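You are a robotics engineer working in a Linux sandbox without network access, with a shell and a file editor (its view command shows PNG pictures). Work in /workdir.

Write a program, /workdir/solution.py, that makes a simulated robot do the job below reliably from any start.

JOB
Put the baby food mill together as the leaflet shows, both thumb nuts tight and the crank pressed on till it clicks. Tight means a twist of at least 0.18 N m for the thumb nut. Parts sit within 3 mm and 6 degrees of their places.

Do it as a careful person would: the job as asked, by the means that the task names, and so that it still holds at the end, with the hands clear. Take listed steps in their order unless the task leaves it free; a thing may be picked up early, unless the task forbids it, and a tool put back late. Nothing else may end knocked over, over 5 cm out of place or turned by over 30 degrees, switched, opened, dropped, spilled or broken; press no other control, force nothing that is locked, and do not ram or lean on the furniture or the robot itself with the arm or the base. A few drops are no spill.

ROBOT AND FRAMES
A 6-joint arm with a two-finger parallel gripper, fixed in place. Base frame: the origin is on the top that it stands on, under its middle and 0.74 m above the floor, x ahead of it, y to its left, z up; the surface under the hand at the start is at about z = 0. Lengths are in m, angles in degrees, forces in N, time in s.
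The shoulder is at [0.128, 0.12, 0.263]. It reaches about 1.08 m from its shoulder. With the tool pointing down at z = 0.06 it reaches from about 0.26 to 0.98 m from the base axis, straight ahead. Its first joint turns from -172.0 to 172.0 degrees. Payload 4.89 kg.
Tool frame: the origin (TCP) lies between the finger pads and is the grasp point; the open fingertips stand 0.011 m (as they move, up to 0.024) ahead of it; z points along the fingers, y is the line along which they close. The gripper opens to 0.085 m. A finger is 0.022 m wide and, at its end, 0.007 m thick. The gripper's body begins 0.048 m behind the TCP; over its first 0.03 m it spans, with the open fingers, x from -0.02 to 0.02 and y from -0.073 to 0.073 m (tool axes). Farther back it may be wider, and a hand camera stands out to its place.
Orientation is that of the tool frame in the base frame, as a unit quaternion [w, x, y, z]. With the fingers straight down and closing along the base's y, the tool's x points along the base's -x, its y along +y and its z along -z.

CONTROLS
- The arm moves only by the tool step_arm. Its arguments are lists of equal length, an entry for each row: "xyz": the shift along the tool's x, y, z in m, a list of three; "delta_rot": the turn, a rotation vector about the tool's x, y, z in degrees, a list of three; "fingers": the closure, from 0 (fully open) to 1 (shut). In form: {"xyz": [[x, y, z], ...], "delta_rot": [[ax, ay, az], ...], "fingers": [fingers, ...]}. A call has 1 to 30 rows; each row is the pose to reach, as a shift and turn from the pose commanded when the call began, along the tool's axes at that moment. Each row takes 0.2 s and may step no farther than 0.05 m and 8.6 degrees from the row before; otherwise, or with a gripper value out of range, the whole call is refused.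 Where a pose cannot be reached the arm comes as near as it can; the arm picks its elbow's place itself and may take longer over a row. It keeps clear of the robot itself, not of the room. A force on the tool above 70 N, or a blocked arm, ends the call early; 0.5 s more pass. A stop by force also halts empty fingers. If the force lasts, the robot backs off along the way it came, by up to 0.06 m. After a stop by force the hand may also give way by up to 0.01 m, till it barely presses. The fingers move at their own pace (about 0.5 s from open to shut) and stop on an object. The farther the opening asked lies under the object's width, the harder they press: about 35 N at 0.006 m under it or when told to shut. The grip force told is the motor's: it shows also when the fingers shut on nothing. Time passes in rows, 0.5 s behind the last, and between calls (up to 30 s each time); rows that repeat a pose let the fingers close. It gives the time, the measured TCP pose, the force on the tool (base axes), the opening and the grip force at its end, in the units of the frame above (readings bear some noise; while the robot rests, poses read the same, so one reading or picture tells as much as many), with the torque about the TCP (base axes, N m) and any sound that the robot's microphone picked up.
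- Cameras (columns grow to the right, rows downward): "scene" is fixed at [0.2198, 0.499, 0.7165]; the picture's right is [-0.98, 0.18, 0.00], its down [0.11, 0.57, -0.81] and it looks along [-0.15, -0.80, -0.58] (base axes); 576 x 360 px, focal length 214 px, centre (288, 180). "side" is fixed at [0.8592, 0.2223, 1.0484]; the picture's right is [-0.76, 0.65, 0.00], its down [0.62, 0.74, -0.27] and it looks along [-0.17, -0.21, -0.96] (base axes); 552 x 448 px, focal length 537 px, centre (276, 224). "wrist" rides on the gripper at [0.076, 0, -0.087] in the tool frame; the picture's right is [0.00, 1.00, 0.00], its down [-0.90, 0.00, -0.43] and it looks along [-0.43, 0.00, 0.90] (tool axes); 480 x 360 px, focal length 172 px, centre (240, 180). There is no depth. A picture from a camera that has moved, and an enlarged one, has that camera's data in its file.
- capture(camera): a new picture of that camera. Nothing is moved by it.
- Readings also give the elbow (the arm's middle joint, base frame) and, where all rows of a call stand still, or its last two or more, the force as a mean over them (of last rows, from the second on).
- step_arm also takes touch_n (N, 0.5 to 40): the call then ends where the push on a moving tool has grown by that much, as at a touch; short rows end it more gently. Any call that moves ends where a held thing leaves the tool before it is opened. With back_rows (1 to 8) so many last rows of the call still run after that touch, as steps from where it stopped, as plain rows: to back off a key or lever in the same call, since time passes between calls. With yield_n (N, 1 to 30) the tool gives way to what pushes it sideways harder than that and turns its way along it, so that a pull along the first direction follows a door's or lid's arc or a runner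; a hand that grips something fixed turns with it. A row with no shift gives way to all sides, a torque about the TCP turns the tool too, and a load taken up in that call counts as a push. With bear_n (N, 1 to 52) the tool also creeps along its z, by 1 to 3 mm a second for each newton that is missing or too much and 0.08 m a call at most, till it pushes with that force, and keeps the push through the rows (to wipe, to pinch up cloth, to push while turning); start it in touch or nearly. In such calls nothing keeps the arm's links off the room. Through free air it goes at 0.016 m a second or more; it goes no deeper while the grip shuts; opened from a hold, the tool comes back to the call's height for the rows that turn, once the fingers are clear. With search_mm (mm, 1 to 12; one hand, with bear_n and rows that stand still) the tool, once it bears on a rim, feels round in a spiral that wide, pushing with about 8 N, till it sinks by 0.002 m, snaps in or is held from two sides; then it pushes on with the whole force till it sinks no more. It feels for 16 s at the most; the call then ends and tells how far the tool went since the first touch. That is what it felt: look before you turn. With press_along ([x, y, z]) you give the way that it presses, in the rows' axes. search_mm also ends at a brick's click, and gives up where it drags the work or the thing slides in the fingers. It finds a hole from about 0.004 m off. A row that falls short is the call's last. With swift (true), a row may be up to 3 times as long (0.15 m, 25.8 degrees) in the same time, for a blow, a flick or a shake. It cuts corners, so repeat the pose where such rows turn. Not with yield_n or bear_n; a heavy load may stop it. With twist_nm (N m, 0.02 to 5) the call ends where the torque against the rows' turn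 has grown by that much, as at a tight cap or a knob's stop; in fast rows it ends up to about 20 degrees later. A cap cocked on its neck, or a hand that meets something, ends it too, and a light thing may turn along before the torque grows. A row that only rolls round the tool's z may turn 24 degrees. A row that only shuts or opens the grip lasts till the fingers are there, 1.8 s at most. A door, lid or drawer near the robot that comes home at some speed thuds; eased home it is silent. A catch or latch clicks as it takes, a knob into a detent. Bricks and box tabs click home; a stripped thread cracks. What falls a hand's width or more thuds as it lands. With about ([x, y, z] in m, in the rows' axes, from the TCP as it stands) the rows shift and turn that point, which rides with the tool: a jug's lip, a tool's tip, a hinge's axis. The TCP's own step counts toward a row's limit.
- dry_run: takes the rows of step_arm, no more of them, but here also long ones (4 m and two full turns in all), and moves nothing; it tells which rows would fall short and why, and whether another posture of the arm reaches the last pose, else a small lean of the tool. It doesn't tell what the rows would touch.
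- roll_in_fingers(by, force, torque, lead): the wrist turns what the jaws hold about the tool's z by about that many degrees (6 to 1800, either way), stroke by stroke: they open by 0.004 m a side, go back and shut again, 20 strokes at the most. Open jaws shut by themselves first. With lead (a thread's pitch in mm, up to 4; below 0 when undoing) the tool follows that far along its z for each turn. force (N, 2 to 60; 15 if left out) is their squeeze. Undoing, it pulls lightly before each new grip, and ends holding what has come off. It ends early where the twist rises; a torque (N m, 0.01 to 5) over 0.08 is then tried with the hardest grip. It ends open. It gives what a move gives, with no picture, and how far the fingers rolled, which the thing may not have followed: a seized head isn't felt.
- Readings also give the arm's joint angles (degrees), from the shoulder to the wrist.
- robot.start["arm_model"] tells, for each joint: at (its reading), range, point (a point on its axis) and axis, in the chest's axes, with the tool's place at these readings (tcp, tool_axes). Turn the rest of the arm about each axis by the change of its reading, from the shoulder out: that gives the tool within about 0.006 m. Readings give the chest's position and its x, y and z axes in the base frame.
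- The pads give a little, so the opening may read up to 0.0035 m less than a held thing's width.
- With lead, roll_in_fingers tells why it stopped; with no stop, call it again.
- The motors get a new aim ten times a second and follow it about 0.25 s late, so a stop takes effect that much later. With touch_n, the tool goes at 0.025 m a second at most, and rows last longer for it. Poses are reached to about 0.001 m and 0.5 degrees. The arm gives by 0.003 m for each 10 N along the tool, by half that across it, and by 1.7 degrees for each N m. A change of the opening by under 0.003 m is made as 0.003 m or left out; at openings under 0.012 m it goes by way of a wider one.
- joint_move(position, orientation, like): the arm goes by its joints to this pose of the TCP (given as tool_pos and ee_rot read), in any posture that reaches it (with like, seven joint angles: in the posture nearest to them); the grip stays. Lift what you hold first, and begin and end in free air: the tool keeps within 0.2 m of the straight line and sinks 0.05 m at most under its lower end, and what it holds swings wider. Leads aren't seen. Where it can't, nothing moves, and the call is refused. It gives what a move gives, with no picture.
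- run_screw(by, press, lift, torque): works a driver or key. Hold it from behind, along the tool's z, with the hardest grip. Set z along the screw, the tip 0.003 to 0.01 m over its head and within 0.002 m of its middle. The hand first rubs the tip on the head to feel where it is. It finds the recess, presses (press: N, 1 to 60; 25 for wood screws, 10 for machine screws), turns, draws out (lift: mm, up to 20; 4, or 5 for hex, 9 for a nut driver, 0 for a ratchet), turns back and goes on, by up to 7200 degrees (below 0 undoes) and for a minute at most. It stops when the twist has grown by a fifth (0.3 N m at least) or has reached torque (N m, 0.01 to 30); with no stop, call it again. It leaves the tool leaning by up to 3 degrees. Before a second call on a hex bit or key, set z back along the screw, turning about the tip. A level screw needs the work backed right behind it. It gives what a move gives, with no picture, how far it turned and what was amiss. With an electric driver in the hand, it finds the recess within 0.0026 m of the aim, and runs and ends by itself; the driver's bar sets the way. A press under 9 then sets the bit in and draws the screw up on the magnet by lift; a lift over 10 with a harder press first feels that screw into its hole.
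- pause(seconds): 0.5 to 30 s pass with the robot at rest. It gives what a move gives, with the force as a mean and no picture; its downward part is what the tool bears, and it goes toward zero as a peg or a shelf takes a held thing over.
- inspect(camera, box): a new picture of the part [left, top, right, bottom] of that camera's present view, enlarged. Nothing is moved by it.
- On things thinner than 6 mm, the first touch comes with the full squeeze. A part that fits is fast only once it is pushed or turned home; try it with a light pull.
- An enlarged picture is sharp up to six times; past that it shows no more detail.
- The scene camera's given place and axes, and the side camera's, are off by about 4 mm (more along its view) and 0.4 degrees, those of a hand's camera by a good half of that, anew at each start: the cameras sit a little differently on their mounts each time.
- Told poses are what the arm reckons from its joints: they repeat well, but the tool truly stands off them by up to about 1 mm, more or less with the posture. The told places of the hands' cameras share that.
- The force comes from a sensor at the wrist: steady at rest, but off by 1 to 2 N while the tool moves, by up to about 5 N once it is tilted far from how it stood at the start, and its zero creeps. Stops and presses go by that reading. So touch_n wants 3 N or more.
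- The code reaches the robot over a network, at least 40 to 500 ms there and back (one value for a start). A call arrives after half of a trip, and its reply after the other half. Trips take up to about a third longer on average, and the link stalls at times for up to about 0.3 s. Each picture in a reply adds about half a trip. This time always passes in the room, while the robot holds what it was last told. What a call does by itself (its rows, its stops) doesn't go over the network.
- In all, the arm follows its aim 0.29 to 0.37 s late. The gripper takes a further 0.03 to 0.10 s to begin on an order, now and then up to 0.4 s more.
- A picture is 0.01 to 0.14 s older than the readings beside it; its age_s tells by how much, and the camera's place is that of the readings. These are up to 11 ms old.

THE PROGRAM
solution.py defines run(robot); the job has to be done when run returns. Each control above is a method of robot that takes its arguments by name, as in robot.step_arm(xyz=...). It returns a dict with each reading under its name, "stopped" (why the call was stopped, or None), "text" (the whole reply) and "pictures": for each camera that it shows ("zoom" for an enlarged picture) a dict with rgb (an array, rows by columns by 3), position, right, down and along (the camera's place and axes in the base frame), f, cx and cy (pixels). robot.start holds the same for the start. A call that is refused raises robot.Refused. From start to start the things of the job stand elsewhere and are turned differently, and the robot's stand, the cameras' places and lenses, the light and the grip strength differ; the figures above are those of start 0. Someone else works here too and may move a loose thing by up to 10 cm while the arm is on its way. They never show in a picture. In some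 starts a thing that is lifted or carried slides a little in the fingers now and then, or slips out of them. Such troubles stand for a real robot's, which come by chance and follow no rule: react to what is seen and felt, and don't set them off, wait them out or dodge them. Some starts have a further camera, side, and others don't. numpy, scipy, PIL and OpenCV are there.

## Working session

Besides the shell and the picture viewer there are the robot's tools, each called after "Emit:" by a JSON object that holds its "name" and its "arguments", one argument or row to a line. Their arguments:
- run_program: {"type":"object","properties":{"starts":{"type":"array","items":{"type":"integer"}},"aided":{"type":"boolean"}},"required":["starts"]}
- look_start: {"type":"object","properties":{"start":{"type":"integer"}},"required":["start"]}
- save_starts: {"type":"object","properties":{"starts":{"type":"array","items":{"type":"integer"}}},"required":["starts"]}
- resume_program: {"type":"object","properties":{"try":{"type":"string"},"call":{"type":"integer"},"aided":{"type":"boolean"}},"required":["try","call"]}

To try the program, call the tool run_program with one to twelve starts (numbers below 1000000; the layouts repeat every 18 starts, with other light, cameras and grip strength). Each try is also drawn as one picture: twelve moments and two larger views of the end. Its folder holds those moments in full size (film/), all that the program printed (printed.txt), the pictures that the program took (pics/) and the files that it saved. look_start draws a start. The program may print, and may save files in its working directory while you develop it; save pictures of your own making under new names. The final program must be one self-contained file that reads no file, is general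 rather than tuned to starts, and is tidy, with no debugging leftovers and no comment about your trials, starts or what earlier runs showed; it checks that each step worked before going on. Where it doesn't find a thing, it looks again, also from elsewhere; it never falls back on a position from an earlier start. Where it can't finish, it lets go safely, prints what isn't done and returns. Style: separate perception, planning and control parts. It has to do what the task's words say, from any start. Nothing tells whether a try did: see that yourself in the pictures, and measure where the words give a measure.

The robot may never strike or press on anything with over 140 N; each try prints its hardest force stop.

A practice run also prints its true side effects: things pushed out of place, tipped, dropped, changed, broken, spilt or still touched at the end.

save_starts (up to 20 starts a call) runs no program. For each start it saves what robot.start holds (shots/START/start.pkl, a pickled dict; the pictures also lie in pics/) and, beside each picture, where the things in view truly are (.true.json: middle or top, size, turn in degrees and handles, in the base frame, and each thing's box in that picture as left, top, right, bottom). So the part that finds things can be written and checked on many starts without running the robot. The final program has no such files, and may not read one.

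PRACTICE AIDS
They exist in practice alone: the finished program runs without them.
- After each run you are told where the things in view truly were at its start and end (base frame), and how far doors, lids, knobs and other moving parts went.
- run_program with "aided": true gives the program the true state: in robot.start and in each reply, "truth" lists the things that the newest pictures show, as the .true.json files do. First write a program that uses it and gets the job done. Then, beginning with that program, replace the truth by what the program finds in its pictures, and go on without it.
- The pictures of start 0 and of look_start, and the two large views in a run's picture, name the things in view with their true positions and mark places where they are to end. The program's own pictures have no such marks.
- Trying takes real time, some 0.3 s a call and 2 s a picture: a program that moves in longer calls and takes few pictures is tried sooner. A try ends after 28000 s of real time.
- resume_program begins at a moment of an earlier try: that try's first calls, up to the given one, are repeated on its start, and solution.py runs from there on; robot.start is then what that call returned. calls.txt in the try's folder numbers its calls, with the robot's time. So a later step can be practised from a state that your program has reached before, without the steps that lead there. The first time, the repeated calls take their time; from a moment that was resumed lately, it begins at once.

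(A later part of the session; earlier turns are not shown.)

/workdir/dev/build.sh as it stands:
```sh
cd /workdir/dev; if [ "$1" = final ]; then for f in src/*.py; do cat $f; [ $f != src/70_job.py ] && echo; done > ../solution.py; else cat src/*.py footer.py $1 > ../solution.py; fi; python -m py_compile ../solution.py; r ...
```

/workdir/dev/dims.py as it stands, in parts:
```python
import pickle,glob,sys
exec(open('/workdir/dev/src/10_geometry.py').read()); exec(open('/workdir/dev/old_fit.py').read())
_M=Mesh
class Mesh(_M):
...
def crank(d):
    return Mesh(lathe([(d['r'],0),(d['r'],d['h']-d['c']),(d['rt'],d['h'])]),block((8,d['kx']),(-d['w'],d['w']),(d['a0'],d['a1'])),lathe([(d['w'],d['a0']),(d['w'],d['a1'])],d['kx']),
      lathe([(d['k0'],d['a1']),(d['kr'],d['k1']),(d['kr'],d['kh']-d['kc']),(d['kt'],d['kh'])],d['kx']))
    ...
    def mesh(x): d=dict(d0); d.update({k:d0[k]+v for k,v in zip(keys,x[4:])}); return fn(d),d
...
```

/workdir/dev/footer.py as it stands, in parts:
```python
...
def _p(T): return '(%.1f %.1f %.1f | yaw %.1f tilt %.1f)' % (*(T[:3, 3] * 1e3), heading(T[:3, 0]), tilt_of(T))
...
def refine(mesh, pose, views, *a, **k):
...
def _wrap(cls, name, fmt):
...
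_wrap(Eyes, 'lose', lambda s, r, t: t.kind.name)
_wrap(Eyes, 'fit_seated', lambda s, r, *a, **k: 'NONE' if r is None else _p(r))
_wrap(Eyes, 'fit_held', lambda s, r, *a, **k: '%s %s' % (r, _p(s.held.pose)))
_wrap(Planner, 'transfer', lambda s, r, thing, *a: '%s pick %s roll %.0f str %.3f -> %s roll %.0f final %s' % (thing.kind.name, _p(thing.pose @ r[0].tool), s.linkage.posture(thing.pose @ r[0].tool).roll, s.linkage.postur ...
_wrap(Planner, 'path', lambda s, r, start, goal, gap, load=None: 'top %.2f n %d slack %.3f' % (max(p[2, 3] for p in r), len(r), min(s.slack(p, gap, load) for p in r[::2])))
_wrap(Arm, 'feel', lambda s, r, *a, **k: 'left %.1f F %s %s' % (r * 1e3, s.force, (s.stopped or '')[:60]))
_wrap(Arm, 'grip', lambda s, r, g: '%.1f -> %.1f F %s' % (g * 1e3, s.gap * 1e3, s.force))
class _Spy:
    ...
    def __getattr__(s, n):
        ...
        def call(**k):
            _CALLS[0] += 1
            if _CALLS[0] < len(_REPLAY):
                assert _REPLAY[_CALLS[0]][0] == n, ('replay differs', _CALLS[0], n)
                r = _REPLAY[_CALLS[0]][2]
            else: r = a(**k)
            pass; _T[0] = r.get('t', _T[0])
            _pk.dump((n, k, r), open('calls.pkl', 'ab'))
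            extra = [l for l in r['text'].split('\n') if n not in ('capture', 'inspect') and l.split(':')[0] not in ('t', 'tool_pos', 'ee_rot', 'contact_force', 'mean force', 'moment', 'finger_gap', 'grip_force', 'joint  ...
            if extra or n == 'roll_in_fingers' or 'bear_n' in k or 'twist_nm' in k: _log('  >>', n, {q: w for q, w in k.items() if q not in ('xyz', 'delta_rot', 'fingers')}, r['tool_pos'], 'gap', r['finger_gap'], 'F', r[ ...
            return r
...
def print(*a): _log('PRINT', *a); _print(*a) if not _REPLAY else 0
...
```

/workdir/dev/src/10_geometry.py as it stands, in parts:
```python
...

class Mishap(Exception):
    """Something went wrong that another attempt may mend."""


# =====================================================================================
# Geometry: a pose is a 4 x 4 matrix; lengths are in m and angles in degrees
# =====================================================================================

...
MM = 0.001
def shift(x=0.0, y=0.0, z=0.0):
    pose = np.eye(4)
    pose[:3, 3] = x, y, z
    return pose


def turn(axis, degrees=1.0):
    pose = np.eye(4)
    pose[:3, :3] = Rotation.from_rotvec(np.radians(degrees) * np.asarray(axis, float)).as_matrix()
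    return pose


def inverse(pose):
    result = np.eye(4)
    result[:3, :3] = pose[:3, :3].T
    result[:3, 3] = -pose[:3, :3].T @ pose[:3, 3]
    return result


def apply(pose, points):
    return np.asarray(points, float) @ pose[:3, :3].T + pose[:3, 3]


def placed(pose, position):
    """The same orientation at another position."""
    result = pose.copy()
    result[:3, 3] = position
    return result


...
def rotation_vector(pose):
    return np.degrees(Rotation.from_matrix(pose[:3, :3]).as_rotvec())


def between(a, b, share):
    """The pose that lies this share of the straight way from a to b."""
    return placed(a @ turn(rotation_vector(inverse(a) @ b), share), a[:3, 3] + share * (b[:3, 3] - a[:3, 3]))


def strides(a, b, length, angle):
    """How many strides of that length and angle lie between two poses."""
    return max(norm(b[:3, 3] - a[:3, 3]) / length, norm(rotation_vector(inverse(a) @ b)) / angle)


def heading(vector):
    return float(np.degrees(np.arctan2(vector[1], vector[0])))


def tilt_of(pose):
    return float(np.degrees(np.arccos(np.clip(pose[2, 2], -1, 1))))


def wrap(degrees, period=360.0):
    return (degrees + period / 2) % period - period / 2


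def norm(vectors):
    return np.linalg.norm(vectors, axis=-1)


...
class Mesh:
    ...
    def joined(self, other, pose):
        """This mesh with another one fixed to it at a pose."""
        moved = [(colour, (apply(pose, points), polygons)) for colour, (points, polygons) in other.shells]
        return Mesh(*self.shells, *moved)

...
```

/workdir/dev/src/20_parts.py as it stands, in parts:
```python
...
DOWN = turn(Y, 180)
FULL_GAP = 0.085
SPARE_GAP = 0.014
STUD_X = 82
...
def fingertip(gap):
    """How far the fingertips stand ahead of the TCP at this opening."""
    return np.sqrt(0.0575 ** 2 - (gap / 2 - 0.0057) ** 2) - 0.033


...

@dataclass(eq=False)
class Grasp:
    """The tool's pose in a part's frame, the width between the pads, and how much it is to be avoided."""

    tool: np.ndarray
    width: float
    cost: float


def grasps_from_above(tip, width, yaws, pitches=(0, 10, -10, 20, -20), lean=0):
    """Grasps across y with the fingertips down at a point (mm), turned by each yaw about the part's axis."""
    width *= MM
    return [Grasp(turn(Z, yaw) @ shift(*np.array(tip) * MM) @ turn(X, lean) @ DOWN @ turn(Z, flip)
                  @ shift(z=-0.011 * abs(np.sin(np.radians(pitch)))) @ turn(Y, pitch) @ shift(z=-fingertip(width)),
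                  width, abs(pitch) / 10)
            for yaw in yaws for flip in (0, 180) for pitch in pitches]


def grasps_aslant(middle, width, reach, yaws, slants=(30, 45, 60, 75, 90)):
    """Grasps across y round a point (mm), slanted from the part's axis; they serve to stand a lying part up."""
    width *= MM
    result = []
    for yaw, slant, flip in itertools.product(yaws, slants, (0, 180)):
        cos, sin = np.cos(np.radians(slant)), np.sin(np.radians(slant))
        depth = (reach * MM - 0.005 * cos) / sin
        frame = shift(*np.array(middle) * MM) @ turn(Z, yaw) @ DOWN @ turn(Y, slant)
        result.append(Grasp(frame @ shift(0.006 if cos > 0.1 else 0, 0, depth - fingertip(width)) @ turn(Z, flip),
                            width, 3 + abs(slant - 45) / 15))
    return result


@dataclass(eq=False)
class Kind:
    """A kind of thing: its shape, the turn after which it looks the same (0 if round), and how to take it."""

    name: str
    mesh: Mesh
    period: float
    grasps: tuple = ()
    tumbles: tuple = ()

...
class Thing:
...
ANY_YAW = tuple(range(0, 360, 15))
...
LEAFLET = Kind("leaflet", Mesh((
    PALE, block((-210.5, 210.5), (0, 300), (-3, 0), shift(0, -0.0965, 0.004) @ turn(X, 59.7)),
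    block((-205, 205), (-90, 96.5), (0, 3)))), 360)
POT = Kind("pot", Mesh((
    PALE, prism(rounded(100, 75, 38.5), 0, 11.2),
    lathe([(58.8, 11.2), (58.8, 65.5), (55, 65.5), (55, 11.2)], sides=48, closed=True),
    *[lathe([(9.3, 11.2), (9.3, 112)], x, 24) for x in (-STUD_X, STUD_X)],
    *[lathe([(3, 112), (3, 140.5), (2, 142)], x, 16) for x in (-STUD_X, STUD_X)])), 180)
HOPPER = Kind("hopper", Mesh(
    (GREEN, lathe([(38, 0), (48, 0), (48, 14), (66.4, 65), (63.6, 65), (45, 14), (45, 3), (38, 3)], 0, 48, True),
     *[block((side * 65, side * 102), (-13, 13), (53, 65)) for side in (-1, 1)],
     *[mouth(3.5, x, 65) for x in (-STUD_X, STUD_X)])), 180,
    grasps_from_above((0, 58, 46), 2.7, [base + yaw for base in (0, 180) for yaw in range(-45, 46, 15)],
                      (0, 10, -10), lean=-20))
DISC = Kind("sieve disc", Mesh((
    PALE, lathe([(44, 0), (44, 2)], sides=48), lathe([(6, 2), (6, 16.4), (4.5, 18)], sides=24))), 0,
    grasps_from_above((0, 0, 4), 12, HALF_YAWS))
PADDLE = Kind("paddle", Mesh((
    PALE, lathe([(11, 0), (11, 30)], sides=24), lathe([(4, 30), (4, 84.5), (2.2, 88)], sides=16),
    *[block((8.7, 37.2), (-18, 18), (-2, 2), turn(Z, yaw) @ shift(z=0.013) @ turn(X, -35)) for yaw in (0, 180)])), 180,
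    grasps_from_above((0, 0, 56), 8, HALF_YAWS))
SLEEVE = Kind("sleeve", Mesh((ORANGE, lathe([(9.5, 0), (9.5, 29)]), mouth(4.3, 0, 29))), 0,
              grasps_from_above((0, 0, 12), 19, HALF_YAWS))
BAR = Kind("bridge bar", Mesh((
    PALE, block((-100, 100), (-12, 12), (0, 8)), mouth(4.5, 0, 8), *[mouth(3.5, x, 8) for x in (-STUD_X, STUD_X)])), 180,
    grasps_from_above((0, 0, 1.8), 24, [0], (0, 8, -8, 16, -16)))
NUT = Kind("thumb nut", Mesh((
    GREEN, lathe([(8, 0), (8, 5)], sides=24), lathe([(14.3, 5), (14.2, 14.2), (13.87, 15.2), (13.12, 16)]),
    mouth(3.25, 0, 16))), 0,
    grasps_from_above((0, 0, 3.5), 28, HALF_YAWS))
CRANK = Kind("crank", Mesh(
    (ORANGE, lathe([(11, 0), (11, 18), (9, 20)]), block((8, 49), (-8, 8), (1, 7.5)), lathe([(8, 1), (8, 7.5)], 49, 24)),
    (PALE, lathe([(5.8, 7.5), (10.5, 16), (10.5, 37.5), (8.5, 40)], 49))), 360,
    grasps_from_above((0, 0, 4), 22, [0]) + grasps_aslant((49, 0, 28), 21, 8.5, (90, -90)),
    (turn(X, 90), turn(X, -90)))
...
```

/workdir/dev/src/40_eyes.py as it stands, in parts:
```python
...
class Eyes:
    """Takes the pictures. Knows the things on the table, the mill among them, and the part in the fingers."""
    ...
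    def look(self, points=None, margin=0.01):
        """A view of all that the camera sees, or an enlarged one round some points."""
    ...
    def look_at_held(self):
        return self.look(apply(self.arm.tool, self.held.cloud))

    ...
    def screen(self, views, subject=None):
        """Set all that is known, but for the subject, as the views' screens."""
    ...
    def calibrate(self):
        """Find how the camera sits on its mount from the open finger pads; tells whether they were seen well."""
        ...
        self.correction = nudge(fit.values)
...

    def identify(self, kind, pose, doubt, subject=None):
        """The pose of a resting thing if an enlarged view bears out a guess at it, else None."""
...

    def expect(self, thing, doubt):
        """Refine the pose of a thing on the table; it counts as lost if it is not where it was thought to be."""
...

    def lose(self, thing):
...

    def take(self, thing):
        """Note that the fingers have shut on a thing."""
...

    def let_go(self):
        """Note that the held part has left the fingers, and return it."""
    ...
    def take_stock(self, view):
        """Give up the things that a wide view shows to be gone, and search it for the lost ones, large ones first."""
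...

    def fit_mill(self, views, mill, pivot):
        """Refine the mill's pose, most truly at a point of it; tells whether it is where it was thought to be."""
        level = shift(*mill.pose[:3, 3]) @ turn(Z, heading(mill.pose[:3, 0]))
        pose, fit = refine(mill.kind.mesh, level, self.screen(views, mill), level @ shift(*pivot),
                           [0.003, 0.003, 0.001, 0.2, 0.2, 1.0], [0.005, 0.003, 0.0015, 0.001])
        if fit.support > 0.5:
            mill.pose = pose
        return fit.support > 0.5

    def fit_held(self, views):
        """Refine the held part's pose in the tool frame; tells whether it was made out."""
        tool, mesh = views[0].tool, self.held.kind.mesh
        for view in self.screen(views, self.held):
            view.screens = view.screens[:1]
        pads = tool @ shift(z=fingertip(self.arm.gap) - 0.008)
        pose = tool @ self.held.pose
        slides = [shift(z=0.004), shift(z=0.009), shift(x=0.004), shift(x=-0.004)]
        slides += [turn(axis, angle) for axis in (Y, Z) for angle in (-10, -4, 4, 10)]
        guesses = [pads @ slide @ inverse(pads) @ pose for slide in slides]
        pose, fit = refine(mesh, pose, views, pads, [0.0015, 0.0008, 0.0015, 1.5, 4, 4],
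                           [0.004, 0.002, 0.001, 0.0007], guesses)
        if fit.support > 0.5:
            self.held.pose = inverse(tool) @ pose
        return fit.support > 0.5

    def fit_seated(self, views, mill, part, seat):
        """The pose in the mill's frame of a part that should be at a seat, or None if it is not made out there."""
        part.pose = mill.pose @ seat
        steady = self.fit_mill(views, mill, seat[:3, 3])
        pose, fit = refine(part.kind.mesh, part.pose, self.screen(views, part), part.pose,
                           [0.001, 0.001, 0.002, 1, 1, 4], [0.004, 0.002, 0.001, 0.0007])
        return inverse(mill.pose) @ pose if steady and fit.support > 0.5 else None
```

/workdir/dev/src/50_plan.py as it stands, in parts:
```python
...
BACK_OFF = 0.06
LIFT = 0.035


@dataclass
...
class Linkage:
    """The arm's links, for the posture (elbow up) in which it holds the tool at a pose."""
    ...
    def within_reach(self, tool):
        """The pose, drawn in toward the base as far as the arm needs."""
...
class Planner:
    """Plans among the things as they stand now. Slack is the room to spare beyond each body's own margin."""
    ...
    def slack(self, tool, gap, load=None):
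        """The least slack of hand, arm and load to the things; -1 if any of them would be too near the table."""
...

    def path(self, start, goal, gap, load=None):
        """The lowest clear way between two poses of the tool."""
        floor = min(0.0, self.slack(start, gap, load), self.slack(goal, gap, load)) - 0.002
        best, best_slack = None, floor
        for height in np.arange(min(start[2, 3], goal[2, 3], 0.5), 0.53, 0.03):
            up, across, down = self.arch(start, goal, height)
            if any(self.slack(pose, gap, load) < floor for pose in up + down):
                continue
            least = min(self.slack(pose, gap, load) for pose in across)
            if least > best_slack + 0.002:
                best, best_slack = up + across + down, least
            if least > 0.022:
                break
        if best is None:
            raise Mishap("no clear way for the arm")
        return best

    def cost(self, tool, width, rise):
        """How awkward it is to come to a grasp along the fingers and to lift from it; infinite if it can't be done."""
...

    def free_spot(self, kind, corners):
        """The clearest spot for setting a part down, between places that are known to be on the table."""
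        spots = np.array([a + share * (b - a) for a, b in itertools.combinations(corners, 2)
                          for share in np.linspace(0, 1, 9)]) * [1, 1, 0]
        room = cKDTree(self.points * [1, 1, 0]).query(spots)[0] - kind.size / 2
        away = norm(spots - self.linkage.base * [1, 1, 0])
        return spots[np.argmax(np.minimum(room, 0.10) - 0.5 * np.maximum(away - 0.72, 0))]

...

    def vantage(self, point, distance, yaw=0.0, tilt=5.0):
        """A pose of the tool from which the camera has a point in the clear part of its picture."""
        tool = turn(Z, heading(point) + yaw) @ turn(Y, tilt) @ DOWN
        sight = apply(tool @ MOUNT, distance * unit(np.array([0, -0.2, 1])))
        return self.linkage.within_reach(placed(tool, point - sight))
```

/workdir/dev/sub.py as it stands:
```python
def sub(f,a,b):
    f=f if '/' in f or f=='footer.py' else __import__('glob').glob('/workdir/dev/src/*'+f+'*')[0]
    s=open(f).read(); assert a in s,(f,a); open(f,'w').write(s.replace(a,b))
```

```bash
cd /workdir/dev
python - <<'EOF'
import re
s=open('src/20_parts.py').read()
i=s.index('@dataclass(eq=False)\nclass Step:')
s=s[:i]+'''@dataclass(eq=False)
class Step:
    """Where a part comes to rest in the pot's frame (mm), and how it gets there.

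    It is centred on its guide. Rises count from the seat: at the edges its holes meet their pins, and at the clear
    rise it is above the whole mill. Fastening it takes it down by the travel.
    """

    name: str
    kind: Kind
    seat: tuple
    edges: tuple
    clear: float
    guide: Kind = POT
    holes: tuple = ((0, 0, 0),)
    travel: float = 0.0

    @property
    def yaws(self):
        return (0, 180) if self.kind.period else ANY_YAW

    def misfit(self, seat, pose):
        """How far a pose is from a seat, or from the way on that fastening takes it; 1 is as much as may pass."""
        off = inverse(seat) @ pose
        rise = max(off[2, 3], -self.travel - off[2, 3])
        yaw = wrap(heading(off[:3, 0])) if self.kind.period else 0
        return max(norm(off[:2, 3]) / 0.0022, rise / 0.0022, tilt_of(off) / 3.5, abs(yaw) / 4.5)


STEPS = (
    Step("hopper on the studs", HOPPER, (0, 0, 59), (0.030,), 0.097, holes=((STUD_X, 0, 53), (-STUD_X, 0, 53))),
    Step("sieve disc in the hopper", DISC, (0, 0, 62), (0.011,), 0.094, HOPPER),
    Step("paddle on the disc's peg", PADDLE, (0, 0, 64), (0.016,), 0.092, DISC),
    Step("sleeve on the shaft", SLEEVE, (0, 0, 94.5), (0.0575,), 0.080, PADDLE),
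    Step("bridge bar on the studs", BAR, (0, 0, 124), (0.028, 0.018), 0.050, holes=((STUD_X, 0, 0), (-STUD_X, 0, 0))),
    Step("first thumb nut tight", NUT, (STUD_X, 0, 137.5), (0.0045,), 0.032, travel=0.0055),
    Step("second thumb nut tight", NUT, (-STUD_X, 0, 137.5), (0.0045,), 0.032, travel=0.0055),
    Step("crank pressed on", CRANK, (0, 0, 139.5), (0.0125,), 0.038, BAR, travel=0.0015),
)
'''
open('src/20_parts.py','w').write(s)
from sub import sub
sub('geometry','''class Mishap(Exception):
    """Something went wrong that another attempt may mend."""
''','''class Mishap(Exception):
    """Something went wrong that another attempt may mend."""


class Dropped(Mishap):
    """The held part has left the fingers."""
''')
sub('plan','''    def path(self, start, goal, gap, load=None):
        """The lowest clear way between two poses of the tool."""''','''    def path(self, start, goal, gap, load=None, lowest=0.0):
        """The lowest clear way between two poses of the tool that crosses over at a given height or above."""''')
sub('plan','np.arange(min(start[2, 3], goal[2, 3], 0.5), 0.53, 0.03)','np.arange(np.clip(min(start[2, 3], goal[2, 3]), lowest, 0.5), 0.53, 0.03)')
s=open('src/50_plan.py').read()
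i=s.index('    def free_spot'); j=s.index('    def vantage')
s=s[:i]+'''    def free_spots(self, thing, corners, count=4):
        """Clear spots for setting a part down, best first, between places that are known to be on the table."""
        spots = np.array([a + share * (b - a) for a, b in itertools.combinations(corners, 2)
                          for share in np.linspace(0, 1, 9)]) * [1, 1, 0]
        room = cKDTree(self.points * [1, 1, 0]).query(spots)[0] - thing.kind.size / 2
        merit = np.minimum(room, 0.10) - 0.4 * np.abs(norm(spots) - 0.76) - 0.05 * norm(spots - thing.middle)
        chosen = []
        for spot in spots[room > 0.01][np.argsort(-merit[room > 0.01])]:
            if len(chosen) < count and all(norm(spot - other) > 0.06 for other in chosen):
                chosen.append(spot)
        return chosen

    def rests(self, thing, corners):
        """For one free spot after another, the poses in which a part can be set down there."""
        for spot in self.free_spots(thing, corners):
            yield [shift(*spot) @ turn(Z, yaw) @ rest for rest in thing.kind.rests for yaw in range(0, 360, 30)]

    def transfer(self, thing, seats, rise, corners):
        """The grasp with which to take a part next and its goal: a seat, or else a rest from which to take it anew.

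        Also tells whether the goal is a seat.
        """
        grasps = thing.kind.grasps
        own = np.array([grasp.cost for grasp in grasps])

        def costs_at(poses, rise):
            return np.array([[self.cost(pose @ grasp.tool, grasp.width, rise) for grasp in grasps] for pose in poses])

        picking = costs_at([thing.pose], LIFT)[0] + own
        seating = costs_at(seats, rise)
        seating[:, [tilt_of(grasp.tool) < 180 - MOST_LEAN for grasp in grasps]] = np.inf
        for rests in itertools.chain([[]], self.rests(thing, corners)):
            resting, onward = costs_at(rests, LIFT).reshape(-1, len(grasps)), seating
            for _ in range(3):
                leaving = (resting + own + onward.min(0)).min(1)
                onward = np.concatenate([seating, resting + leaving[:, None] + 6])
            total = picking + onward
            if np.isfinite(total).any():
                goal, grasp = np.unravel_index(total.argmin(), total.shape)
                return grasps[grasp], (seats + rests)[goal], goal < len(seats)
        raise Mishap(f"there is no way to take the {thing.kind.name}")

    def parking(self, held, tool, width, corners):
        """The handiest pose in which to set down a part that is in the fingers, upright if that can be."""
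        for rests in self.rests(Thing(held.kind, tool @ held.pose), corners):
            costs = [self.cost(rest @ inverse(held.pose), width, LIFT) + tilt_of(rest) / 10 for rest in rests]
            if np.isfinite(costs).any():
                return rests[np.argmin(costs)]
        raise Mishap(f"there is no place to set the {held.kind.name} down")

    def upright_tool(self, pose, height, width, yaws):
        """The handiest pose of the tool straight over a part, with the fingertips at a height (m) above its foot."""
        level = shift(*pose[:3, 3]) @ turn(Z, heading(pose[:3, 0]))
        tools = [level @ shift(z=height + fingertip(width)) @ turn(Z, yaw) @ DOWN for yaw in yaws]
        costs = [self.cost(tool, width, LIFT) for tool in tools]
        if not np.isfinite(costs).any():
            raise Mishap("the hand has no room over the mill")
        return tools[np.argmin(costs)]

'''+s[j:]
s=s.replace('LIFT = 0.035\n','LIFT = 0.035\nMOST_LEAN = 30\n')
open('src/50_plan.py','w').write(s)
EOF
cat > src/60_arm.py <<'EOF'

# =====================================================================================
# Control: moving the arm and the fingers
# =====================================================================================

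MOST_ROWS = 30


class Arm:
    """Sends rows of poses. Rows count from the commanded pose (the aim), so that is tracked beside the measured one."""

    def __init__(self, robot):
        self.robot = robot
        self.closure = 0.0
        self.hold = None
        self.heard = ""
        self.read(robot.start)

    def read(self, reply, aim=None):
        w, x, y, z = reply["ee_rot"]
        self.tool = shift(*reply["tool_pos"])
        self.tool[:3, :3] = Rotation.from_quat([x, y, z, w]).as_matrix()
        self.gap = float(np.clip(reply["finger_gap"], 0, FULL_GAP))
        self.force = np.array(reply["contact_force"])
        self.stopped = reply["stopped"] or ""
        self.heard += str(reply.get("heard", ""))
        self.aim = self.tool if aim is None or self.stopped else between(aim, self.tool, 0.35)
        if self.hold is not None and ("left the tool" in self.stopped or self.gap < 0.4 * self.hold):
            self.hold = None
            raise Dropped("the part slipped out of the fingers")

    def send(self, poses, **options):
        """Go through poses a row each; tells whether all of them were gone through."""
        for first in range(0, len(poses), MOST_ROWS):
            batch = poses[first:first + MOST_ROWS]
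            rows = [inverse(self.aim) @ pose for pose in batch]
            self.read(self.robot.step_arm(xyz=[row[:3, 3].tolist() for row in rows],
                                          delta_rot=[rotation_vector(row).tolist() for row in rows],
                                          fingers=[self.closure] * len(rows), **options), batch[-1])
            if self.stopped:
                return False
        return True

    def follow(self, path, stride=0.04):
        """Go along a path through free air, easing in and out."""
        path = [self.aim, *path]
        marks = np.cumsum([0] + [strides(a, b, stride, 7) + 1e-6 for a, b in zip(path, path[1:])])
        count = int(marks[-1]) + 4 if marks[-1] > 1 else 2
        paces = np.minimum(np.minimum(np.arange(1, count + 1), np.arange(count, 0, -1) - 0.5) / 3, 1)
        places = np.interp(np.cumsum(paces) / paces.sum() * marks[-1], marks, np.arange(len(path)))
        rows = [between(path[int(place)], path[min(int(place) + 1, len(path) - 1)], place % 1) for place in places]
        if not self.send(rows + rows[-1:]):
            raise Mishap(f"a move ended early ({self.stopped})")

    def settle(self, goal, points):
        """Go to a pose so that some points of the tool frame stand truly over their places.

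        The joints stick on short moves, so each approach comes from a little way off in every direction.
        """
        for attempt in range(6):
            sense = (-1) ** attempt
            self.follow([placed(turn([1, 1, 1], 0.8 * sense) @ goal, goal[:3, 3] + [0.002 * sense, 0.002 * sense, 0.003])])
            self.send([goal] * 2)
            if norm((apply(self.tool, points) - apply(goal, points))[:, :2]).max() < 0.00025 + 0.00006 * attempt:
                break

    def feel(self, goal, touch, edges=(0.0,)):
        """Go straight to a pose until a touch, slowest near the edges (distances before the goal); tells what is left."""
        start = self.aim
        length = left = max(norm(goal[:3, 3] - start[:3, 3]), 1e-4)
        rows = []
        while left > 0:
            left -= np.clip(0.5 * np.abs(left - np.array(edges)).min() - 0.001, 0.001, 0.005)
            rows.append(between(start, goal, min(1.0, 1 - left / length)))
        self.send(rows, touch_n=touch)
        return float((goal[:3, 3] - self.tool[:3, 3]) @ (goal[:3, 3] - start[:3, 3]) / length)

    def set_gap(self, gap):
        """Set the opening that the next rows carry."""
        self.closure = float(np.clip(1 - gap / FULL_GAP, 0, 1))

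    def open(self, gap):
        self.hold = None
        self.set_gap(gap)
        self.send([self.aim])

    def grip(self, width):
        """Shut the fingers; tells whether they hold something of about that width."""
        self.open(0.0)
        if max(0.0015, width - 0.004) < self.gap < width + 0.004:
            self.hold = self.gap
        return self.hold is not None

    def screw(self, pitch, torque):
        """Turn what stands between the fingers down a thread; tells whether the twist rose to the torque."""
        for _ in range(5):
            self.read(self.robot.roll_in_fingers(by=720, torque=torque, lead=pitch))
            if self.stopped:
                break
        return "torque asked for" in self.stopped

    def clicked(self):
        return "snap" in self.heard or "click" in self.heard

    def press(self, forces):
        """Bear down along the fingers with one force after another until a click, then come off."""
        start = self.aim
        for force in forces:
            if not self.clicked():
                self.send([self.aim] * 10, bear_n=force)
        self.follow([start @ shift(z=-0.03)], 0.015)
        self.aim = self.tool
EOF
cat > src/70_job.py <<'EOF'

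# =====================================================================================
# The job: keeping track of the things, handling them, and the leaflet's steps
# =====================================================================================

LOOSE_PARTS = (HOPPER, DISC, BAR, CRANK, PADDLE, SLEEVE, NUT, NUT)
ATTEMPTS = 8
TIGHT = 0.25
PITCH = 1.0
PRESSES = (12, 20, 28, 36, 44, 52)


class Scout:
    """Takes the hand about among the things, and looks for those whose places are not known."""

    def __init__(self, arm, eyes, linkage):
        self.arm, self.eyes, self.linkage = arm, eyes, linkage
        self.corners = []

    def planner(self, but=None):
        return Planner(self.linkage, [thing for thing in self.eyes.things if thing is not but])

    def travel(self, goal):
        """Go to a pose, high enough to pass over any thing whose place is not known."""
        gap = max(self.arm.gap, FULL_GAP * (1 - self.arm.closure))
        lowest = max([thing.kind.mesh.vertices[:, 2].max() + 0.11 for thing in self.eyes.lost], default=0.0)
        self.arm.follow(self.planner().path(self.arm.aim, goal, gap, self.eyes.held, lowest))

    def search(self, stations, wanted):
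        """Look from one station after another until the wanted things are found; tells whether they were."""
        for station in stations:
            if any(thing in self.eyes.lost for thing in wanted):
                self.arm.set_gap(FULL_GAP)
                self.travel(station)
                self.eyes.take_stock(self.eyes.look())
        return not any(thing in self.eyes.lost for thing in wanted)

    def overlooks(self, bearing):
        """Stations high over the table."""
        return [turn(Z, bearing + offset) @ shift(reach, 0, 0.6) @ turn(Y, 18) @ DOWN
                for reach in (0.55, 0.68) for offset in (0, -35, 35, -70, 70)]

    def sweep(self, bearing):
        """Stations low enough to make out the small parts."""
        return [turn(Z, bearing + offset) @ shift(reach, 0, 0.38) @ DOWN
                for reach, offsets in ((0.76, (-20, -40, 5, 30)), (0.88, (-10, -30, 15))) for offset in offsets]

    def survey(self, mill):
        """Calibrate the camera, then find the tall things from high up and the small ones from lower down."""
        leaflet, parts = Thing(LEAFLET, np.eye(4)), [Thing(kind, np.eye(4)) for kind in LOOSE_PARTS]
        self.arm.set_gap(FULL_GAP)
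        self.arm.follow([placed(self.arm.aim, [*self.arm.aim[:2, 3], 0.5])])
        stations = self.overlooks(heading(self.arm.aim[:3, 3]))
        for station in stations:
            self.travel(station)
            if self.eyes.calibrate():
                break
        self.eyes.lost = [leaflet, mill]
        if not self.search(stations, [leaflet, mill]):
            raise Mishap("the pot or the leaflet is not to be seen")
        self.eyes.lost += parts
        self.search(self.sweep(heading(mill.middle)), parts)
        self.corners = [thing.middle for thing in self.eyes.things if thing.kind is not LEAFLET]

    def find_lost(self):
        """Look for each lost thing round where it was last, then all over the table."""
        for thing in sorted(self.eyes.lost, key=lambda thing: -thing.kind.size):
            middle = np.mean(self.corners, axis=0)
            near = (thing.middle if norm(thing.middle) > 0.2 else middle) * [1, 1, 0]
            planner = self.planner()
            stations = [planner.vantage(near, 0.42, yaw) for yaw in (0, 80, -80)]
            stations += [planner.vantage(apply(turn(Z, offset), near), 0.48) for offset in (-22, 22)]
            stations += [planner.vantage(near * 0.7, 0.55, yaw) for yaw in (60, -60)]
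            if thing.kind is LEAFLET:
                stations = self.overlooks(heading(near))
            self.search(stations + self.sweep(heading(middle) + 12), [thing])


class Handler:
    """Takes parts up and sets them down."""

    def __init__(self, arm, eyes, scout):
        self.arm, self.eyes, self.scout = arm, eyes, scout
        self.width = 0.0

    def pick(self, thing, grasp):
        self.width = grasp.width
        self.arm.set_gap(grasp.width + SPARE_GAP)
        self.scout.travel(thing.pose @ grasp.tool @ shift(z=-BACK_OFF))
        self.eyes.expect(thing, 0.005)
        self.arm.follow([thing.pose @ grasp.tool @ shift(z=-0.035)])
        if self.arm.feel(thing.pose @ grasp.tool, 5) > 0.003:
            raise Mishap(f"the fingers met something on their way to the {thing.kind.name}")
        self.eyes.expect(thing, 0.002)
        if not self.arm.grip(grasp.width):
            self.arm.open(grasp.width + SPARE_GAP)
            raise Mishap(f"the fingers missed the {thing.kind.name}")
        self.eyes.take(thing)
        self.arm.follow([shift(z=LIFT) @ self.arm.aim], 0.015)

    def release(self):
        self.arm.open(self.width + SPARE_GAP)
        self.eyes.let_go()
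        self.back_off()

    def back_off(self):
        self.arm.follow([self.scout.linkage.within_reach(self.arm.aim @ shift(z=-BACK_OFF))], 0.02)

    def put_down(self, rest):
        thing = self.eyes.held
        self.scout.travel(shift(z=LIFT) @ rest @ inverse(thing.pose))
        self.eyes.fit_held([self.eyes.look_at_held()])
        self.arm.follow([shift(z=rise) @ rest @ inverse(thing.pose) for rise in (LIFT, 0.012)])
        self.arm.feel(shift(z=-0.003) @ rest @ inverse(thing.pose), 4, (0.003, 0.007))
        self.release()
        thing.pose = rest
        self.eyes.expect(thing, 0.006)

    def clear_hand(self):
        """Leave the hand empty and in free air; a part that it still holds is set down on the table."""
        if self.eyes.held and self.arm.hold is not None:
            try:
                self.put_down(self.scout.planner().parking(self.eyes.held, self.arm.tool, self.width, self.scout.corners))
                return
            except Dropped as mishap:
                print(mishap)
        if self.eyes.held:
            self.eyes.lose(self.eyes.let_go())
        self.back_off()


class Job:
    def __init__(self, robot):
        self.robot = robot
        self.arm = Arm(robot)
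        self.eyes = Eyes(robot, self.arm)
        self.scout = Scout(self.arm, self.eyes, Linkage(robot.start))
        self.handler = Handler(self.arm, self.eyes, self.scout)
        self.mill = Thing(POT, np.eye(4))
        self.seated = {POT: np.eye(4)}

    def seats(self, step):
        """The poses in the mill's frame, one for each yaw, that will do for a step's part."""
        x, y, z = np.array(step.seat) * MM
        dx, dy, _ = self.seated[step.guide][:3, 3]
        return [shift(x + dx, y + dy, z) @ turn(Z, yaw) for yaw in step.yaws]

    def misfit(self, step, seat, pose):
        return step.misfit(self.mill.pose @ seat, pose)

    def over(self, seat, rise):
        """The tool's pose that holds the part a rise above a seat."""
        return shift(z=rise) @ self.mill.pose @ seat @ inverse(self.eyes.held.pose)

    def fetch(self, step, part):
        """Take the part in a grasp that suits one of its seats, by way of the table if need be; gives that seat."""
        for _ in range(4):
            seats = [self.mill.pose @ seat for seat in self.seats(step)]
            grasp, goal, final = self.scout.planner(part).transfer(part, seats, step.clear, self.scout.corners)
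            self.handler.pick(part, grasp)
            if final:
                return inverse(self.mill.pose) @ goal
            self.handler.put_down(goal)
        raise Mishap(f"the {part.kind.name} would not be turned")

    def sight(self, step, seat):
        """Make out the held part and the mill in the same pictures."""
        views = [self.eyes.look(self.mill.cloud), self.eyes.look_at_held()]
        if len(step.holes) > 1:
            holes = apply(self.arm.tool @ self.eyes.held.pose, np.array(step.holes) * MM)
            views += [self.eyes.look([hole, hole - 0.03 * Z], 0.02) for hole in holes]
        if not self.eyes.fit_held(views):
            raise Mishap(f"the {step.kind.name} can't be made out in the fingers")
        self.eyes.fit_mill(views, self.mill, seat[:3, 3])
        if self.scout.planner().slack(self.over(seat, 0), self.handler.width + SPARE_GAP) < -0.003:
            raise Mishap(f"the {step.kind.name} sits awry in the fingers")

    def lower(self, step, seat):
        """Lower the part past one edge after another and down to its seat; tells whether it got there."""
        top = self.arm.aim
        start = self.over(seat, 0)[2, 3]
        for rise in [edge - 0.005 for edge in step.edges if edge > 0.012] + [-0.003]:
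            edges = [edge - rise - 0.001 for edge in (*step.edges, 0.002)]
            self.arm.feel(placed(top, [*top[:2, 3], start + rise]), 5, edges)
            if not self.eyes.fit_held([self.eyes.look_at_held()]):
                return False
            if self.misfit(step, shift(z=max(rise, 0)) @ seat, self.arm.tool @ self.eyes.held.pose) > 1:
                return False
        return True

    def insert(self, step, seat):
        """Bring the held part down to its seat; where it catches, lift it and come down a little to one side."""
        hover = step.edges[0] + 0.007
        self.scout.travel(self.over(seat, step.clear))
        self.sight(step, seat)
        self.arm.follow([self.over(seat, step.clear), self.over(seat, hover)], 0.02)
        for aside in (0, 0, X, -X, Y, -Y):
            self.sight(step, seat)
            holes = apply(self.eyes.held.pose, np.array(step.holes) * MM)
            self.arm.settle(self.over(shift(*np.ones(3) * aside * 0.0008) @ seat, hover - 0.003), holes)
            if self.lower(step, seat):
                return
            print(f"the {step.kind.name} caught on its way down")
            self.arm.follow([placed(self.arm.aim, [*self.arm.aim[:2, 3], self.over(seat, hover + 0.002)[2, 3]])], 0.008)
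        raise Mishap(f"the {step.kind.name} won't go down")

    def inspect(self, step, part, seat):
        """Make sure, with the hand off it, that the part is at its seat."""
        part.pose = self.mill.pose @ seat
        views = [self.eyes.look(self.mill.cloud), self.eyes.look(part.cloud)]
        self.eyes.fit_mill(views, self.mill, seat[:3, 3])
        self.eyes.fit_seated(views, part, self.mill.pose @ seat)
        if self.misfit(step, seat, part.pose) > 1:
            raise Mishap(f"the {step.kind.name} is not at its seat")

    def tighten(self, step, nut, seat):
        """Screw a thumb nut down from straight above until it is tight."""
        self.arm.set_gap(0.028 + SPARE_GAP)
        tool = self.scout.planner(nut).upright_tool(nut.pose, 0.0065, 0.028, ANY_YAW)
        self.scout.travel(shift(z=0.016) @ tool)
        self.inspect(step, nut, seat)
        tool = placed(tool, nut.pose[:3, 3] + (0.0065 + fingertip(0.028)) * Z)
        self.arm.settle(shift(z=0.012) @ tool, [[0, 0, 0.02]])
        if self.arm.feel(tool, 5) > 0.003:
            raise Mishap("the fingers met something on their way to the thumb nut")
        tight = self.arm.screw(PITCH, TIGHT)
        self.handler.back_off()
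        self.inspect(step, nut, shift(z=-step.travel) @ seat)
        if not tight:
            raise Mishap("the thumb nut did not come tight")

    def press_on(self, step, crank, seat):
        """Press on the crank's hub with the shut fingertips until it clicks."""
        self.arm.set_gap(0.0)
        tool = self.scout.planner(crank).upright_tool(crank.pose, 0.020, 0.0, (0, 180))
        self.scout.travel(shift(z=0.012) @ tool)
        self.arm.settle(shift(z=0.005) @ tool, [[0, 0, 0.02]])
        self.arm.feel(shift(z=-0.003) @ tool, 4, (0.003,))
        self.arm.press(PRESSES)
        self.arm.set_gap(0.04)
        self.handler.back_off()
        self.inspect(step, crank, shift(z=-step.travel) @ seat)
        if not self.arm.clicked():
            raise Mishap("the crank did not click")

    def join(self, step, part, seat):
        """From now on the part is seen, and kept clear of, as a piece of the mill."""
        pose = inverse(self.mill.pose) @ part.pose
        pose = shift(*pose[:2, 3], seat[2, 3] - step.travel) @ turn(Z, heading(pose[:3, 0]))
        self.eyes.things.remove(part)
        self.seated[step.kind] = pose
        self.mill.kind = Kind("mill", self.mill.kind.mesh.joined(step.kind.mesh, pose), 180)

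    def attempt(self, step):
        self.scout.find_lost()
        parts = [thing for thing in self.eyes.things if thing.kind is step.kind]
        if not parts or self.mill in self.eyes.lost:
            raise Mishap(f"the {(self.mill if parts else step).kind.name} is not to be seen")
        part = min(parts, key=lambda part: norm(part.middle - self.mill.middle))
        seat = min(self.seats(step), key=lambda seat: self.misfit(step, seat, part.pose))
        if self.misfit(step, seat, part.pose) > 1:
            seat = self.fetch(step, part)
            self.arm.heard = ""
            self.insert(step, seat)
            self.handler.release()
            self.inspect(step, part, seat)
        if step.kind is NUT:
            self.tighten(step, part, seat)
        if step.kind is CRANK:
            self.press_on(step, part, seat)
        self.join(step, part, seat)

    def do(self, step):
        """Try a step until it is done; tells whether it is."""
        for number in range(ATTEMPTS):
            try:
                if number:
                    self.handler.clear_hand()
                self.attempt(step)
                return True
            except (Mishap, self.robot.Refused) as mishap:
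                print(f"{step.name}: {mishap}")
        return False


def run(robot):
    job = Job(robot)
    job.scout.survey(job.mill)
    left = list(itertools.dropwhile(job.do, STEPS))
    job.handler.clear_hand()
    print("Not done: " + ", ".join(step.name for step in left) if left else "The mill is put together.")
EOF
python - <<'EOF'
from sub import sub
s=open('src/40_eyes.py').read()
i=s.index('    def fit_mill'); j=s.index('    def fit_held'); k=s.index('    def fit_seated')
s=s[:i]+'''    def fit_mill(self, views, mill, pivot):
        """Refine the mill's pose, most truly at a point of it; it counts as lost if it is not made out."""
        level = shift(*mill.pose[:3, 3]) @ turn(Z, heading(mill.pose[:3, 0]))
        guesses = [shift(*0.007 * way) @ level for way in (X, -X, Y, -Y)]
        pose, fit = refine(mill.kind.mesh, level, self.screen(views, mill), level @ shift(*pivot),
                           [0.003, 0.003, 0.001, 0.2, 0.2, 1.0], [0.005, 0.003, 0.0015, 0.001], guesses)
        if fit.support < 0.5:
            self.lose(mill)
            raise Mishap(f"the {mill.kind.name} is not where it was")
        mill.pose = pose

'''+s[j:k]+'''    def fit_seated(self, views, part, seat):
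        """Refine the pose of a part that should be at a seat; it counts as lost if it is not made out there."""
        guesses = [shift(z=rise) @ seat for rise in (-0.005, 0.005)]
        part.pose, fit = refine(part.kind.mesh, seat, self.screen(views, part), seat,
                                [0.001, 0.001, 0.002, 1, 1, 4], [0.004, 0.002, 0.001, 0.0007], guesses)
        if fit.support < 0.5:
            self.lose(part)
            raise Mishap(f"the {part.kind.name} can't be made out at its seat")
'''
open('src/40_eyes.py','w').write(s)
sub('footer.py',"""_wrap(Eyes, 'fit_seated', lambda s, r, *a, **k: 'NONE' if r is None else _p(r))
""","""_wrap(Job, 'inspect', lambda s, r, step, part, seat: '%s %s misfit %.2f' % (step.kind.name, _p(inverse(s.mill.pose) @ part.pose), s.misfit(step, seat, part.pose)))
_wrap(Job, 'lower', lambda s, r, step, seat: '%s %s %s' % (step.kind.name, r, _p(inverse(s.mill.pose) @ s.arm.tool @ s.eyes.held.pose)))
_wrap(Arm, 'settle', lambda s, r, goal, pts: 'err %s' % np.round((apply(s.tool, pts) - apply(goal, pts))[:, :2].ravel() * 1e3, 2))
""")
sub('footer.py',"lambda s, r, g: '%.1f -> %.1f F %s'","lambda s, r, g: '%.1f -> %.1f F %s'")
sub('footer.py',"not l.startswith('joints allow')","not l.startswith('joints allow') and not l.startswith('strokes')")
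EOF
sh build.sh
```

```text
(no output)
```

Emit:
{"name": "run_program", "arguments": {
  "starts": [1,2]
}}

```text
start 1: the program ran to its end; ended at 3 s after 1 calls; force stops 0; side effects: none; picture: runs/016_start1/film.png
truly, at the start (base frame, m): food mill pot middle [0.573, 0.067, 0.071], turned -31.0 degrees; mill hopper middle [0.937, -0.089, 0.033], turned -58.0 degrees; sieve disc middle [0.83, -0.304, 0.009], turned -59.0 degrees; mill paddle middle [0.711, -0.236, 0.044], turned 61.0 degrees; pressure sleeve middle [0.652, -0.177, 0.015], turned 124.0 degrees; bridge bar middle [0.761, -0.12, 0.004], turned 131.0 degrees; thumb nut middle [0.701, -0.149, 0.008], turned 83.0 degrees; thumb nut middle [0.892, -0.227, 0.008], turned -20.0 degrees; mill crank middle [0.791, -0.017, 0.02], turned -135.0 degrees; food mill leaflet middle [0.363, -0.162, 0.133], turned 142.0 degrees
truly, at the end (base frame, m): food mill pot middle [0.573, 0.067, 0.071], turned -31.0 degrees; mill hopper middle [0.937, -0.089, 0.033], turned -58.0 degrees; sieve disc middle [0.83, -0.304, 0.009], turned -59.0 degrees; mill paddle middle [0.711, -0.236, 0.044], turned 61.0 degrees; pressure sleeve middle [0.652, -0.177, 0.015], turned 124.0 degrees; bridge bar middle [0.761, -0.12, 0.004], turned 131.0 degrees; thumb nut middle [0.701, -0.149, 0.008], turned 83.0 degrees; thumb nut middle [0.892, -0.227, 0.008], turned -20.0 degrees; mill crank middle [0.791, -0.017, 0.02], turned -135.0 degrees; food mill leaflet middle [0.363, -0.162, 0.133], turned 142.0 degrees
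^^^^^^^^^^^^^^^^^^^^^^^^^^^^^^^^^^^^^^^^^^^^^^^^^
  File "solution.py", line 1515, in new
    msg = fmt(self, r, *a, **k)
TypeError: <lambda>() takes from 5 to 6 positional arguments but 7 were given

start 2: the program ran to its end; ended at 3 s after 1 calls; force stops 0; side effects: none; picture: runs/016_start2/film.png
truly, at the start (base frame, m): food mill pot middle [0.582, 0.028, 0.071], turned 51.0 degrees; mill hopper middle [0.909, -0.158, 0.033], turned 143.0 degrees; sieve disc middle [0.852, -0.382, 0.009], turned 135.0 degrees; mill paddle middle [0.726, -0.308, 0.044], turned 33.0 degrees; pressure sleeve middle [0.687, -0.238, 0.015], turned -169.0 degrees; bridge bar middle [0.766, -0.197, 0.004], turned 136.0 degrees; thumb nut middle [0.665, -0.176, 0.008], turned 91.0 degrees; thumb nut middle [0.879, -0.305, 0.008], turned -44.0 degrees; mill crank middle [0.73, -0.039, 0.011], turned 23.0 degrees
truly, at the end (base frame, m): food mill pot middle [0.582, 0.028, 0.071], turned 51.0 degrees; mill hopper middle [0.909, -0.158, 0.033], turned 143.0 degrees; sieve disc middle [0.852, -0.382, 0.009], turned 135.0 degrees; mill paddle middle [0.726, -0.308, 0.044], turned 33.0 degrees; pressure sleeve middle [0.687, -0.238, 0.015], turned -169.0 degrees; bridge bar middle [0.766, -0.197, 0.004], turned 136.0 degrees; thumb nut middle [0.665, -0.176, 0.008], turned 91.0 degrees; thumb nut middle [0.879, -0.305, 0.008], turned -44.0 degrees; mill crank middle [0.73, -0.039, 0.011], turned 23.0 degrees
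^^^^^^^^^^^^^^^^^^^^^^^^^^^^^^^^^^^^^^^^^^^^^^^^^
  File "solution.py", line 1515, in new
    msg = fmt(self, r, *a, **k)
TypeError: <lambda>() takes from 5 to 6 positional arguments but 7 were given
```

```bash
cd /workdir/dev; python - <<'EOF'
from sub import sub
sub('footer.py',"lambda s, r, start, goal, gap, load=None:","lambda s, r, start, goal, gap, load=None, *a:")
sub('footer.py',"""        msg = fmt(self, r, *a, **k)
""","""        try: msg = fmt(self, r, *a, **k)
        except Exception as e: msg = 'LOGFAIL %r' % e
""")
EOF
cat > l.sh <<'EOF'
# l.sh run : short log
cut -c1-${W:-230} /workdir/runs/$1*/log.txt | grep -v "\] path\|identify.*ok\|fit_held True" | sed 's/ sd \[[^]]*\]//; s/stopped in row \([0-9]*\): the force on the tool changed by as much/TOUCH/; s/ (0\.[0-9]s cpu)//; s/-0\.00\([] ]\)/0\1/g; s/ 0\.00\([] ]\)/ 0\1/g'
EOF
cat > s.sh <<'EOF'
# s.sh run : events only
for d in /workdir/runs/$1*; do echo "== $d"; cut -c1-${W:-200} $d/log.txt | grep "PRINT\|END\|Error\|  File\|heard\|stopped:\|lower.*False\|LOGFAIL\|\] lose\|final False" | sed 's/ (.\..s cpu)//; s/ {.*} / /; s/ gap .* M \[[^]]*\]//'; done
EOF
sh build.sh
```

```text
(no output)
```

Emit:
{"name": "run_program", "arguments": {
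  "starts": [1,2]
}}

```text
start 1: the program ran to its end; ended at 901 s after 333 calls; force stops 0; side effects: none; picture: runs/017_start1/film.png
truly, at the start (base frame, m): food mill pot middle [0.573, 0.067, 0.071], turned -31.0 degrees; mill hopper middle [0.937, -0.089, 0.033], turned -58.0 degrees; sieve disc middle [0.83, -0.304, 0.009], turned -59.0 degrees; mill paddle middle [0.711, -0.236, 0.044], turned 61.0 degrees; pressure sleeve middle [0.652, -0.177, 0.015], turned 124.0 degrees; bridge bar middle [0.761, -0.12, 0.004], turned 131.0 degrees; thumb nut middle [0.701, -0.149, 0.008], turned 83.0 degrees; thumb nut middle [0.892, -0.227, 0.008], turned -20.0 degrees; mill crank middle [0.791, -0.017, 0.02], turned -135.0 degrees; food mill leaflet middle [0.363, -0.162, 0.133], turned 142.0 degrees
truly, at the end (base frame, m): food mill pot middle [0.571, 0.067, 0.071], turned -30.0 degrees; mill hopper middle [0.571, 0.067, 0.091], turned -31.0 degrees; sieve disc middle [0.571, 0.067, 0.071], turned -49.0 degrees; mill paddle middle [0.571, 0.067, 0.108], turned 148.0 degrees; pressure sleeve middle [0.571, 0.067, 0.109], turned 158.0 degrees; bridge bar middle [0.57, 0.067, 0.128], turned 150.0 degrees; thumb nut middle [0.5, 0.108, 0.14], turned 78.0 degrees; thumb nut middle [0.642, 0.026, 0.14], turned -33.0 degrees; mill crank middle [0.55, 0.08, 0.158], turned 150.0 degrees; food mill leaflet middle [0.363, -0.162, 0.133], turned 142.0 degrees
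the thumb nut caught on its way down
the thumb nut caught on its way down
the thumb nut caught on its way down
The mill is put together.

start 2: the program ran to its end; ended at 267 s after 178 calls; force stops 0; side effects: none; picture: runs/017_start2/film.png
truly, at the start (base frame, m): food mill pot middle [0.582, 0.028, 0.071], turned 51.0 degrees; mill hopper middle [0.909, -0.158, 0.033], turned 143.0 degrees; sieve disc middle [0.852, -0.382, 0.009], turned 135.0 degrees; mill paddle middle [0.726, -0.308, 0.044], turned 33.0 degrees; pressure sleeve middle [0.687, -0.238, 0.015], turned -169.0 degrees; bridge bar middle [0.766, -0.197, 0.004], turned 136.0 degrees; thumb nut middle [0.665, -0.176, 0.008], turned 91.0 degrees; thumb nut middle [0.879, -0.305, 0.008], turned -44.0 degrees; mill crank middle [0.73, -0.039, 0.011], turned 23.0 degrees
truly, at the end (base frame, m): food mill pot middle [0.582, 0.028, 0.071], turned 51.0 degrees; mill hopper middle [0.582, 0.027, 0.092], turned -129.0 degrees; sieve disc middle [0.582, 0.027, 0.071], turned 157.0 degrees; mill paddle middle [0.582, 0.027, 0.108], turned 50.0 degrees; pressure sleeve middle [0.687, -0.238, 0.015], turned -169.0 degrees; bridge bar middle [0.766, -0.197, 0.004], turned 136.0 degrees; thumb nut middle [0.665, -0.176, 0.008], turned 91.0 degrees; thumb nut middle [0.879, -0.305, 0.008], turned -44.0 degrees; mill crank middle [0.73, -0.039, 0.011], turned 23.0 degrees; food mill leaflet middle [0.315, -0.159, 0.133], turned 131.0 degrees
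sleeve on the shaft: the sleeve is not where it was
sleeve on the shaft: the sleeve is not where it was
sleeve on the shaft: the sleeve is not where it was
sleeve on the shaft: the sleeve is not where it was
sleeve on the shaft: the sleeve is not where it was
sleeve on the shaft: the sleeve is not where it was
sleeve on the shaft: the sleeve is not where it was
sleeve on the shaft: the sleeve is not where it was
Not done: sleeve on the shaft, bridge bar on the studs, first thumb nut tight, second thumb nut tight, crank pressed on
```

```bash
cd /workdir/dev; sh s.sh 017
```

```text
== /workdir/runs/017_start1
[205 521s]   >> roll_in_fingers [0.4999, 0.1085, 0.1598] fingers rolled: 0.0 / stopped: the twist at the w
[227 561s] lower thumb nut False (-82.3 -0.1 141.4 | yaw -150.3 tilt 0.5)
[227 561s] PRINT the thumb nut caught on its way down
[236 575s] lower thumb nut False (-81.8 -0.1 142.1 | yaw -150.1 tilt 0.5)
[236 575s] PRINT the thumb nut caught on its way down
[249 595s] lower thumb nut False (-81.1 0.0 142.3 | yaw -149.5 tilt 0.4)
[249 595s] PRINT the thumb nut caught on its way down
[282 808s]   >> roll_in_fingers [0.641, 0.0253, 0.1621] fingers rolled: 0.0 / stopped: the twist at the wri
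[328 891s]   >> step_arm [0.571, 0.0665, 0.1817] heard: snap
[333 901s] PRINT The mill is put together.
[333 901s] END
== /workdir/runs/017_start2
[114 165s] lose sleeve
[114 165s] PRINT sleeve on the shaft: the sleeve is not where it was
[123 179s] lose sleeve
[123 179s] PRINT sleeve on the shaft: the sleeve is not where it was
[132 193s] lose sleeve
[132 193s] PRINT sleeve on the shaft: the sleeve is not where it was
[141 208s] lose sleeve
[141 208s] PRINT sleeve on the shaft: the sleeve is not where it was
[150 222s] lose sleeve
[150 222s] PRINT sleeve on the shaft: the sleeve is not where it was
[159 236s] lose sleeve
[159 236s] PRINT sleeve on the shaft: the sleeve is not where it was
[168 250s] lose sleeve
[168 250s] PRINT sleeve on the shaft: the sleeve is not where it was
[177 264s] lose sleeve
[177 264s] PRINT sleeve on the shaft: the sleeve is not where it was
[178 267s] PRINT Not done: sleeve on the shaft, bridge bar on the studs, first thumb nut tight, second thumb nut tight, crank pressed on
[178 267s] END
```

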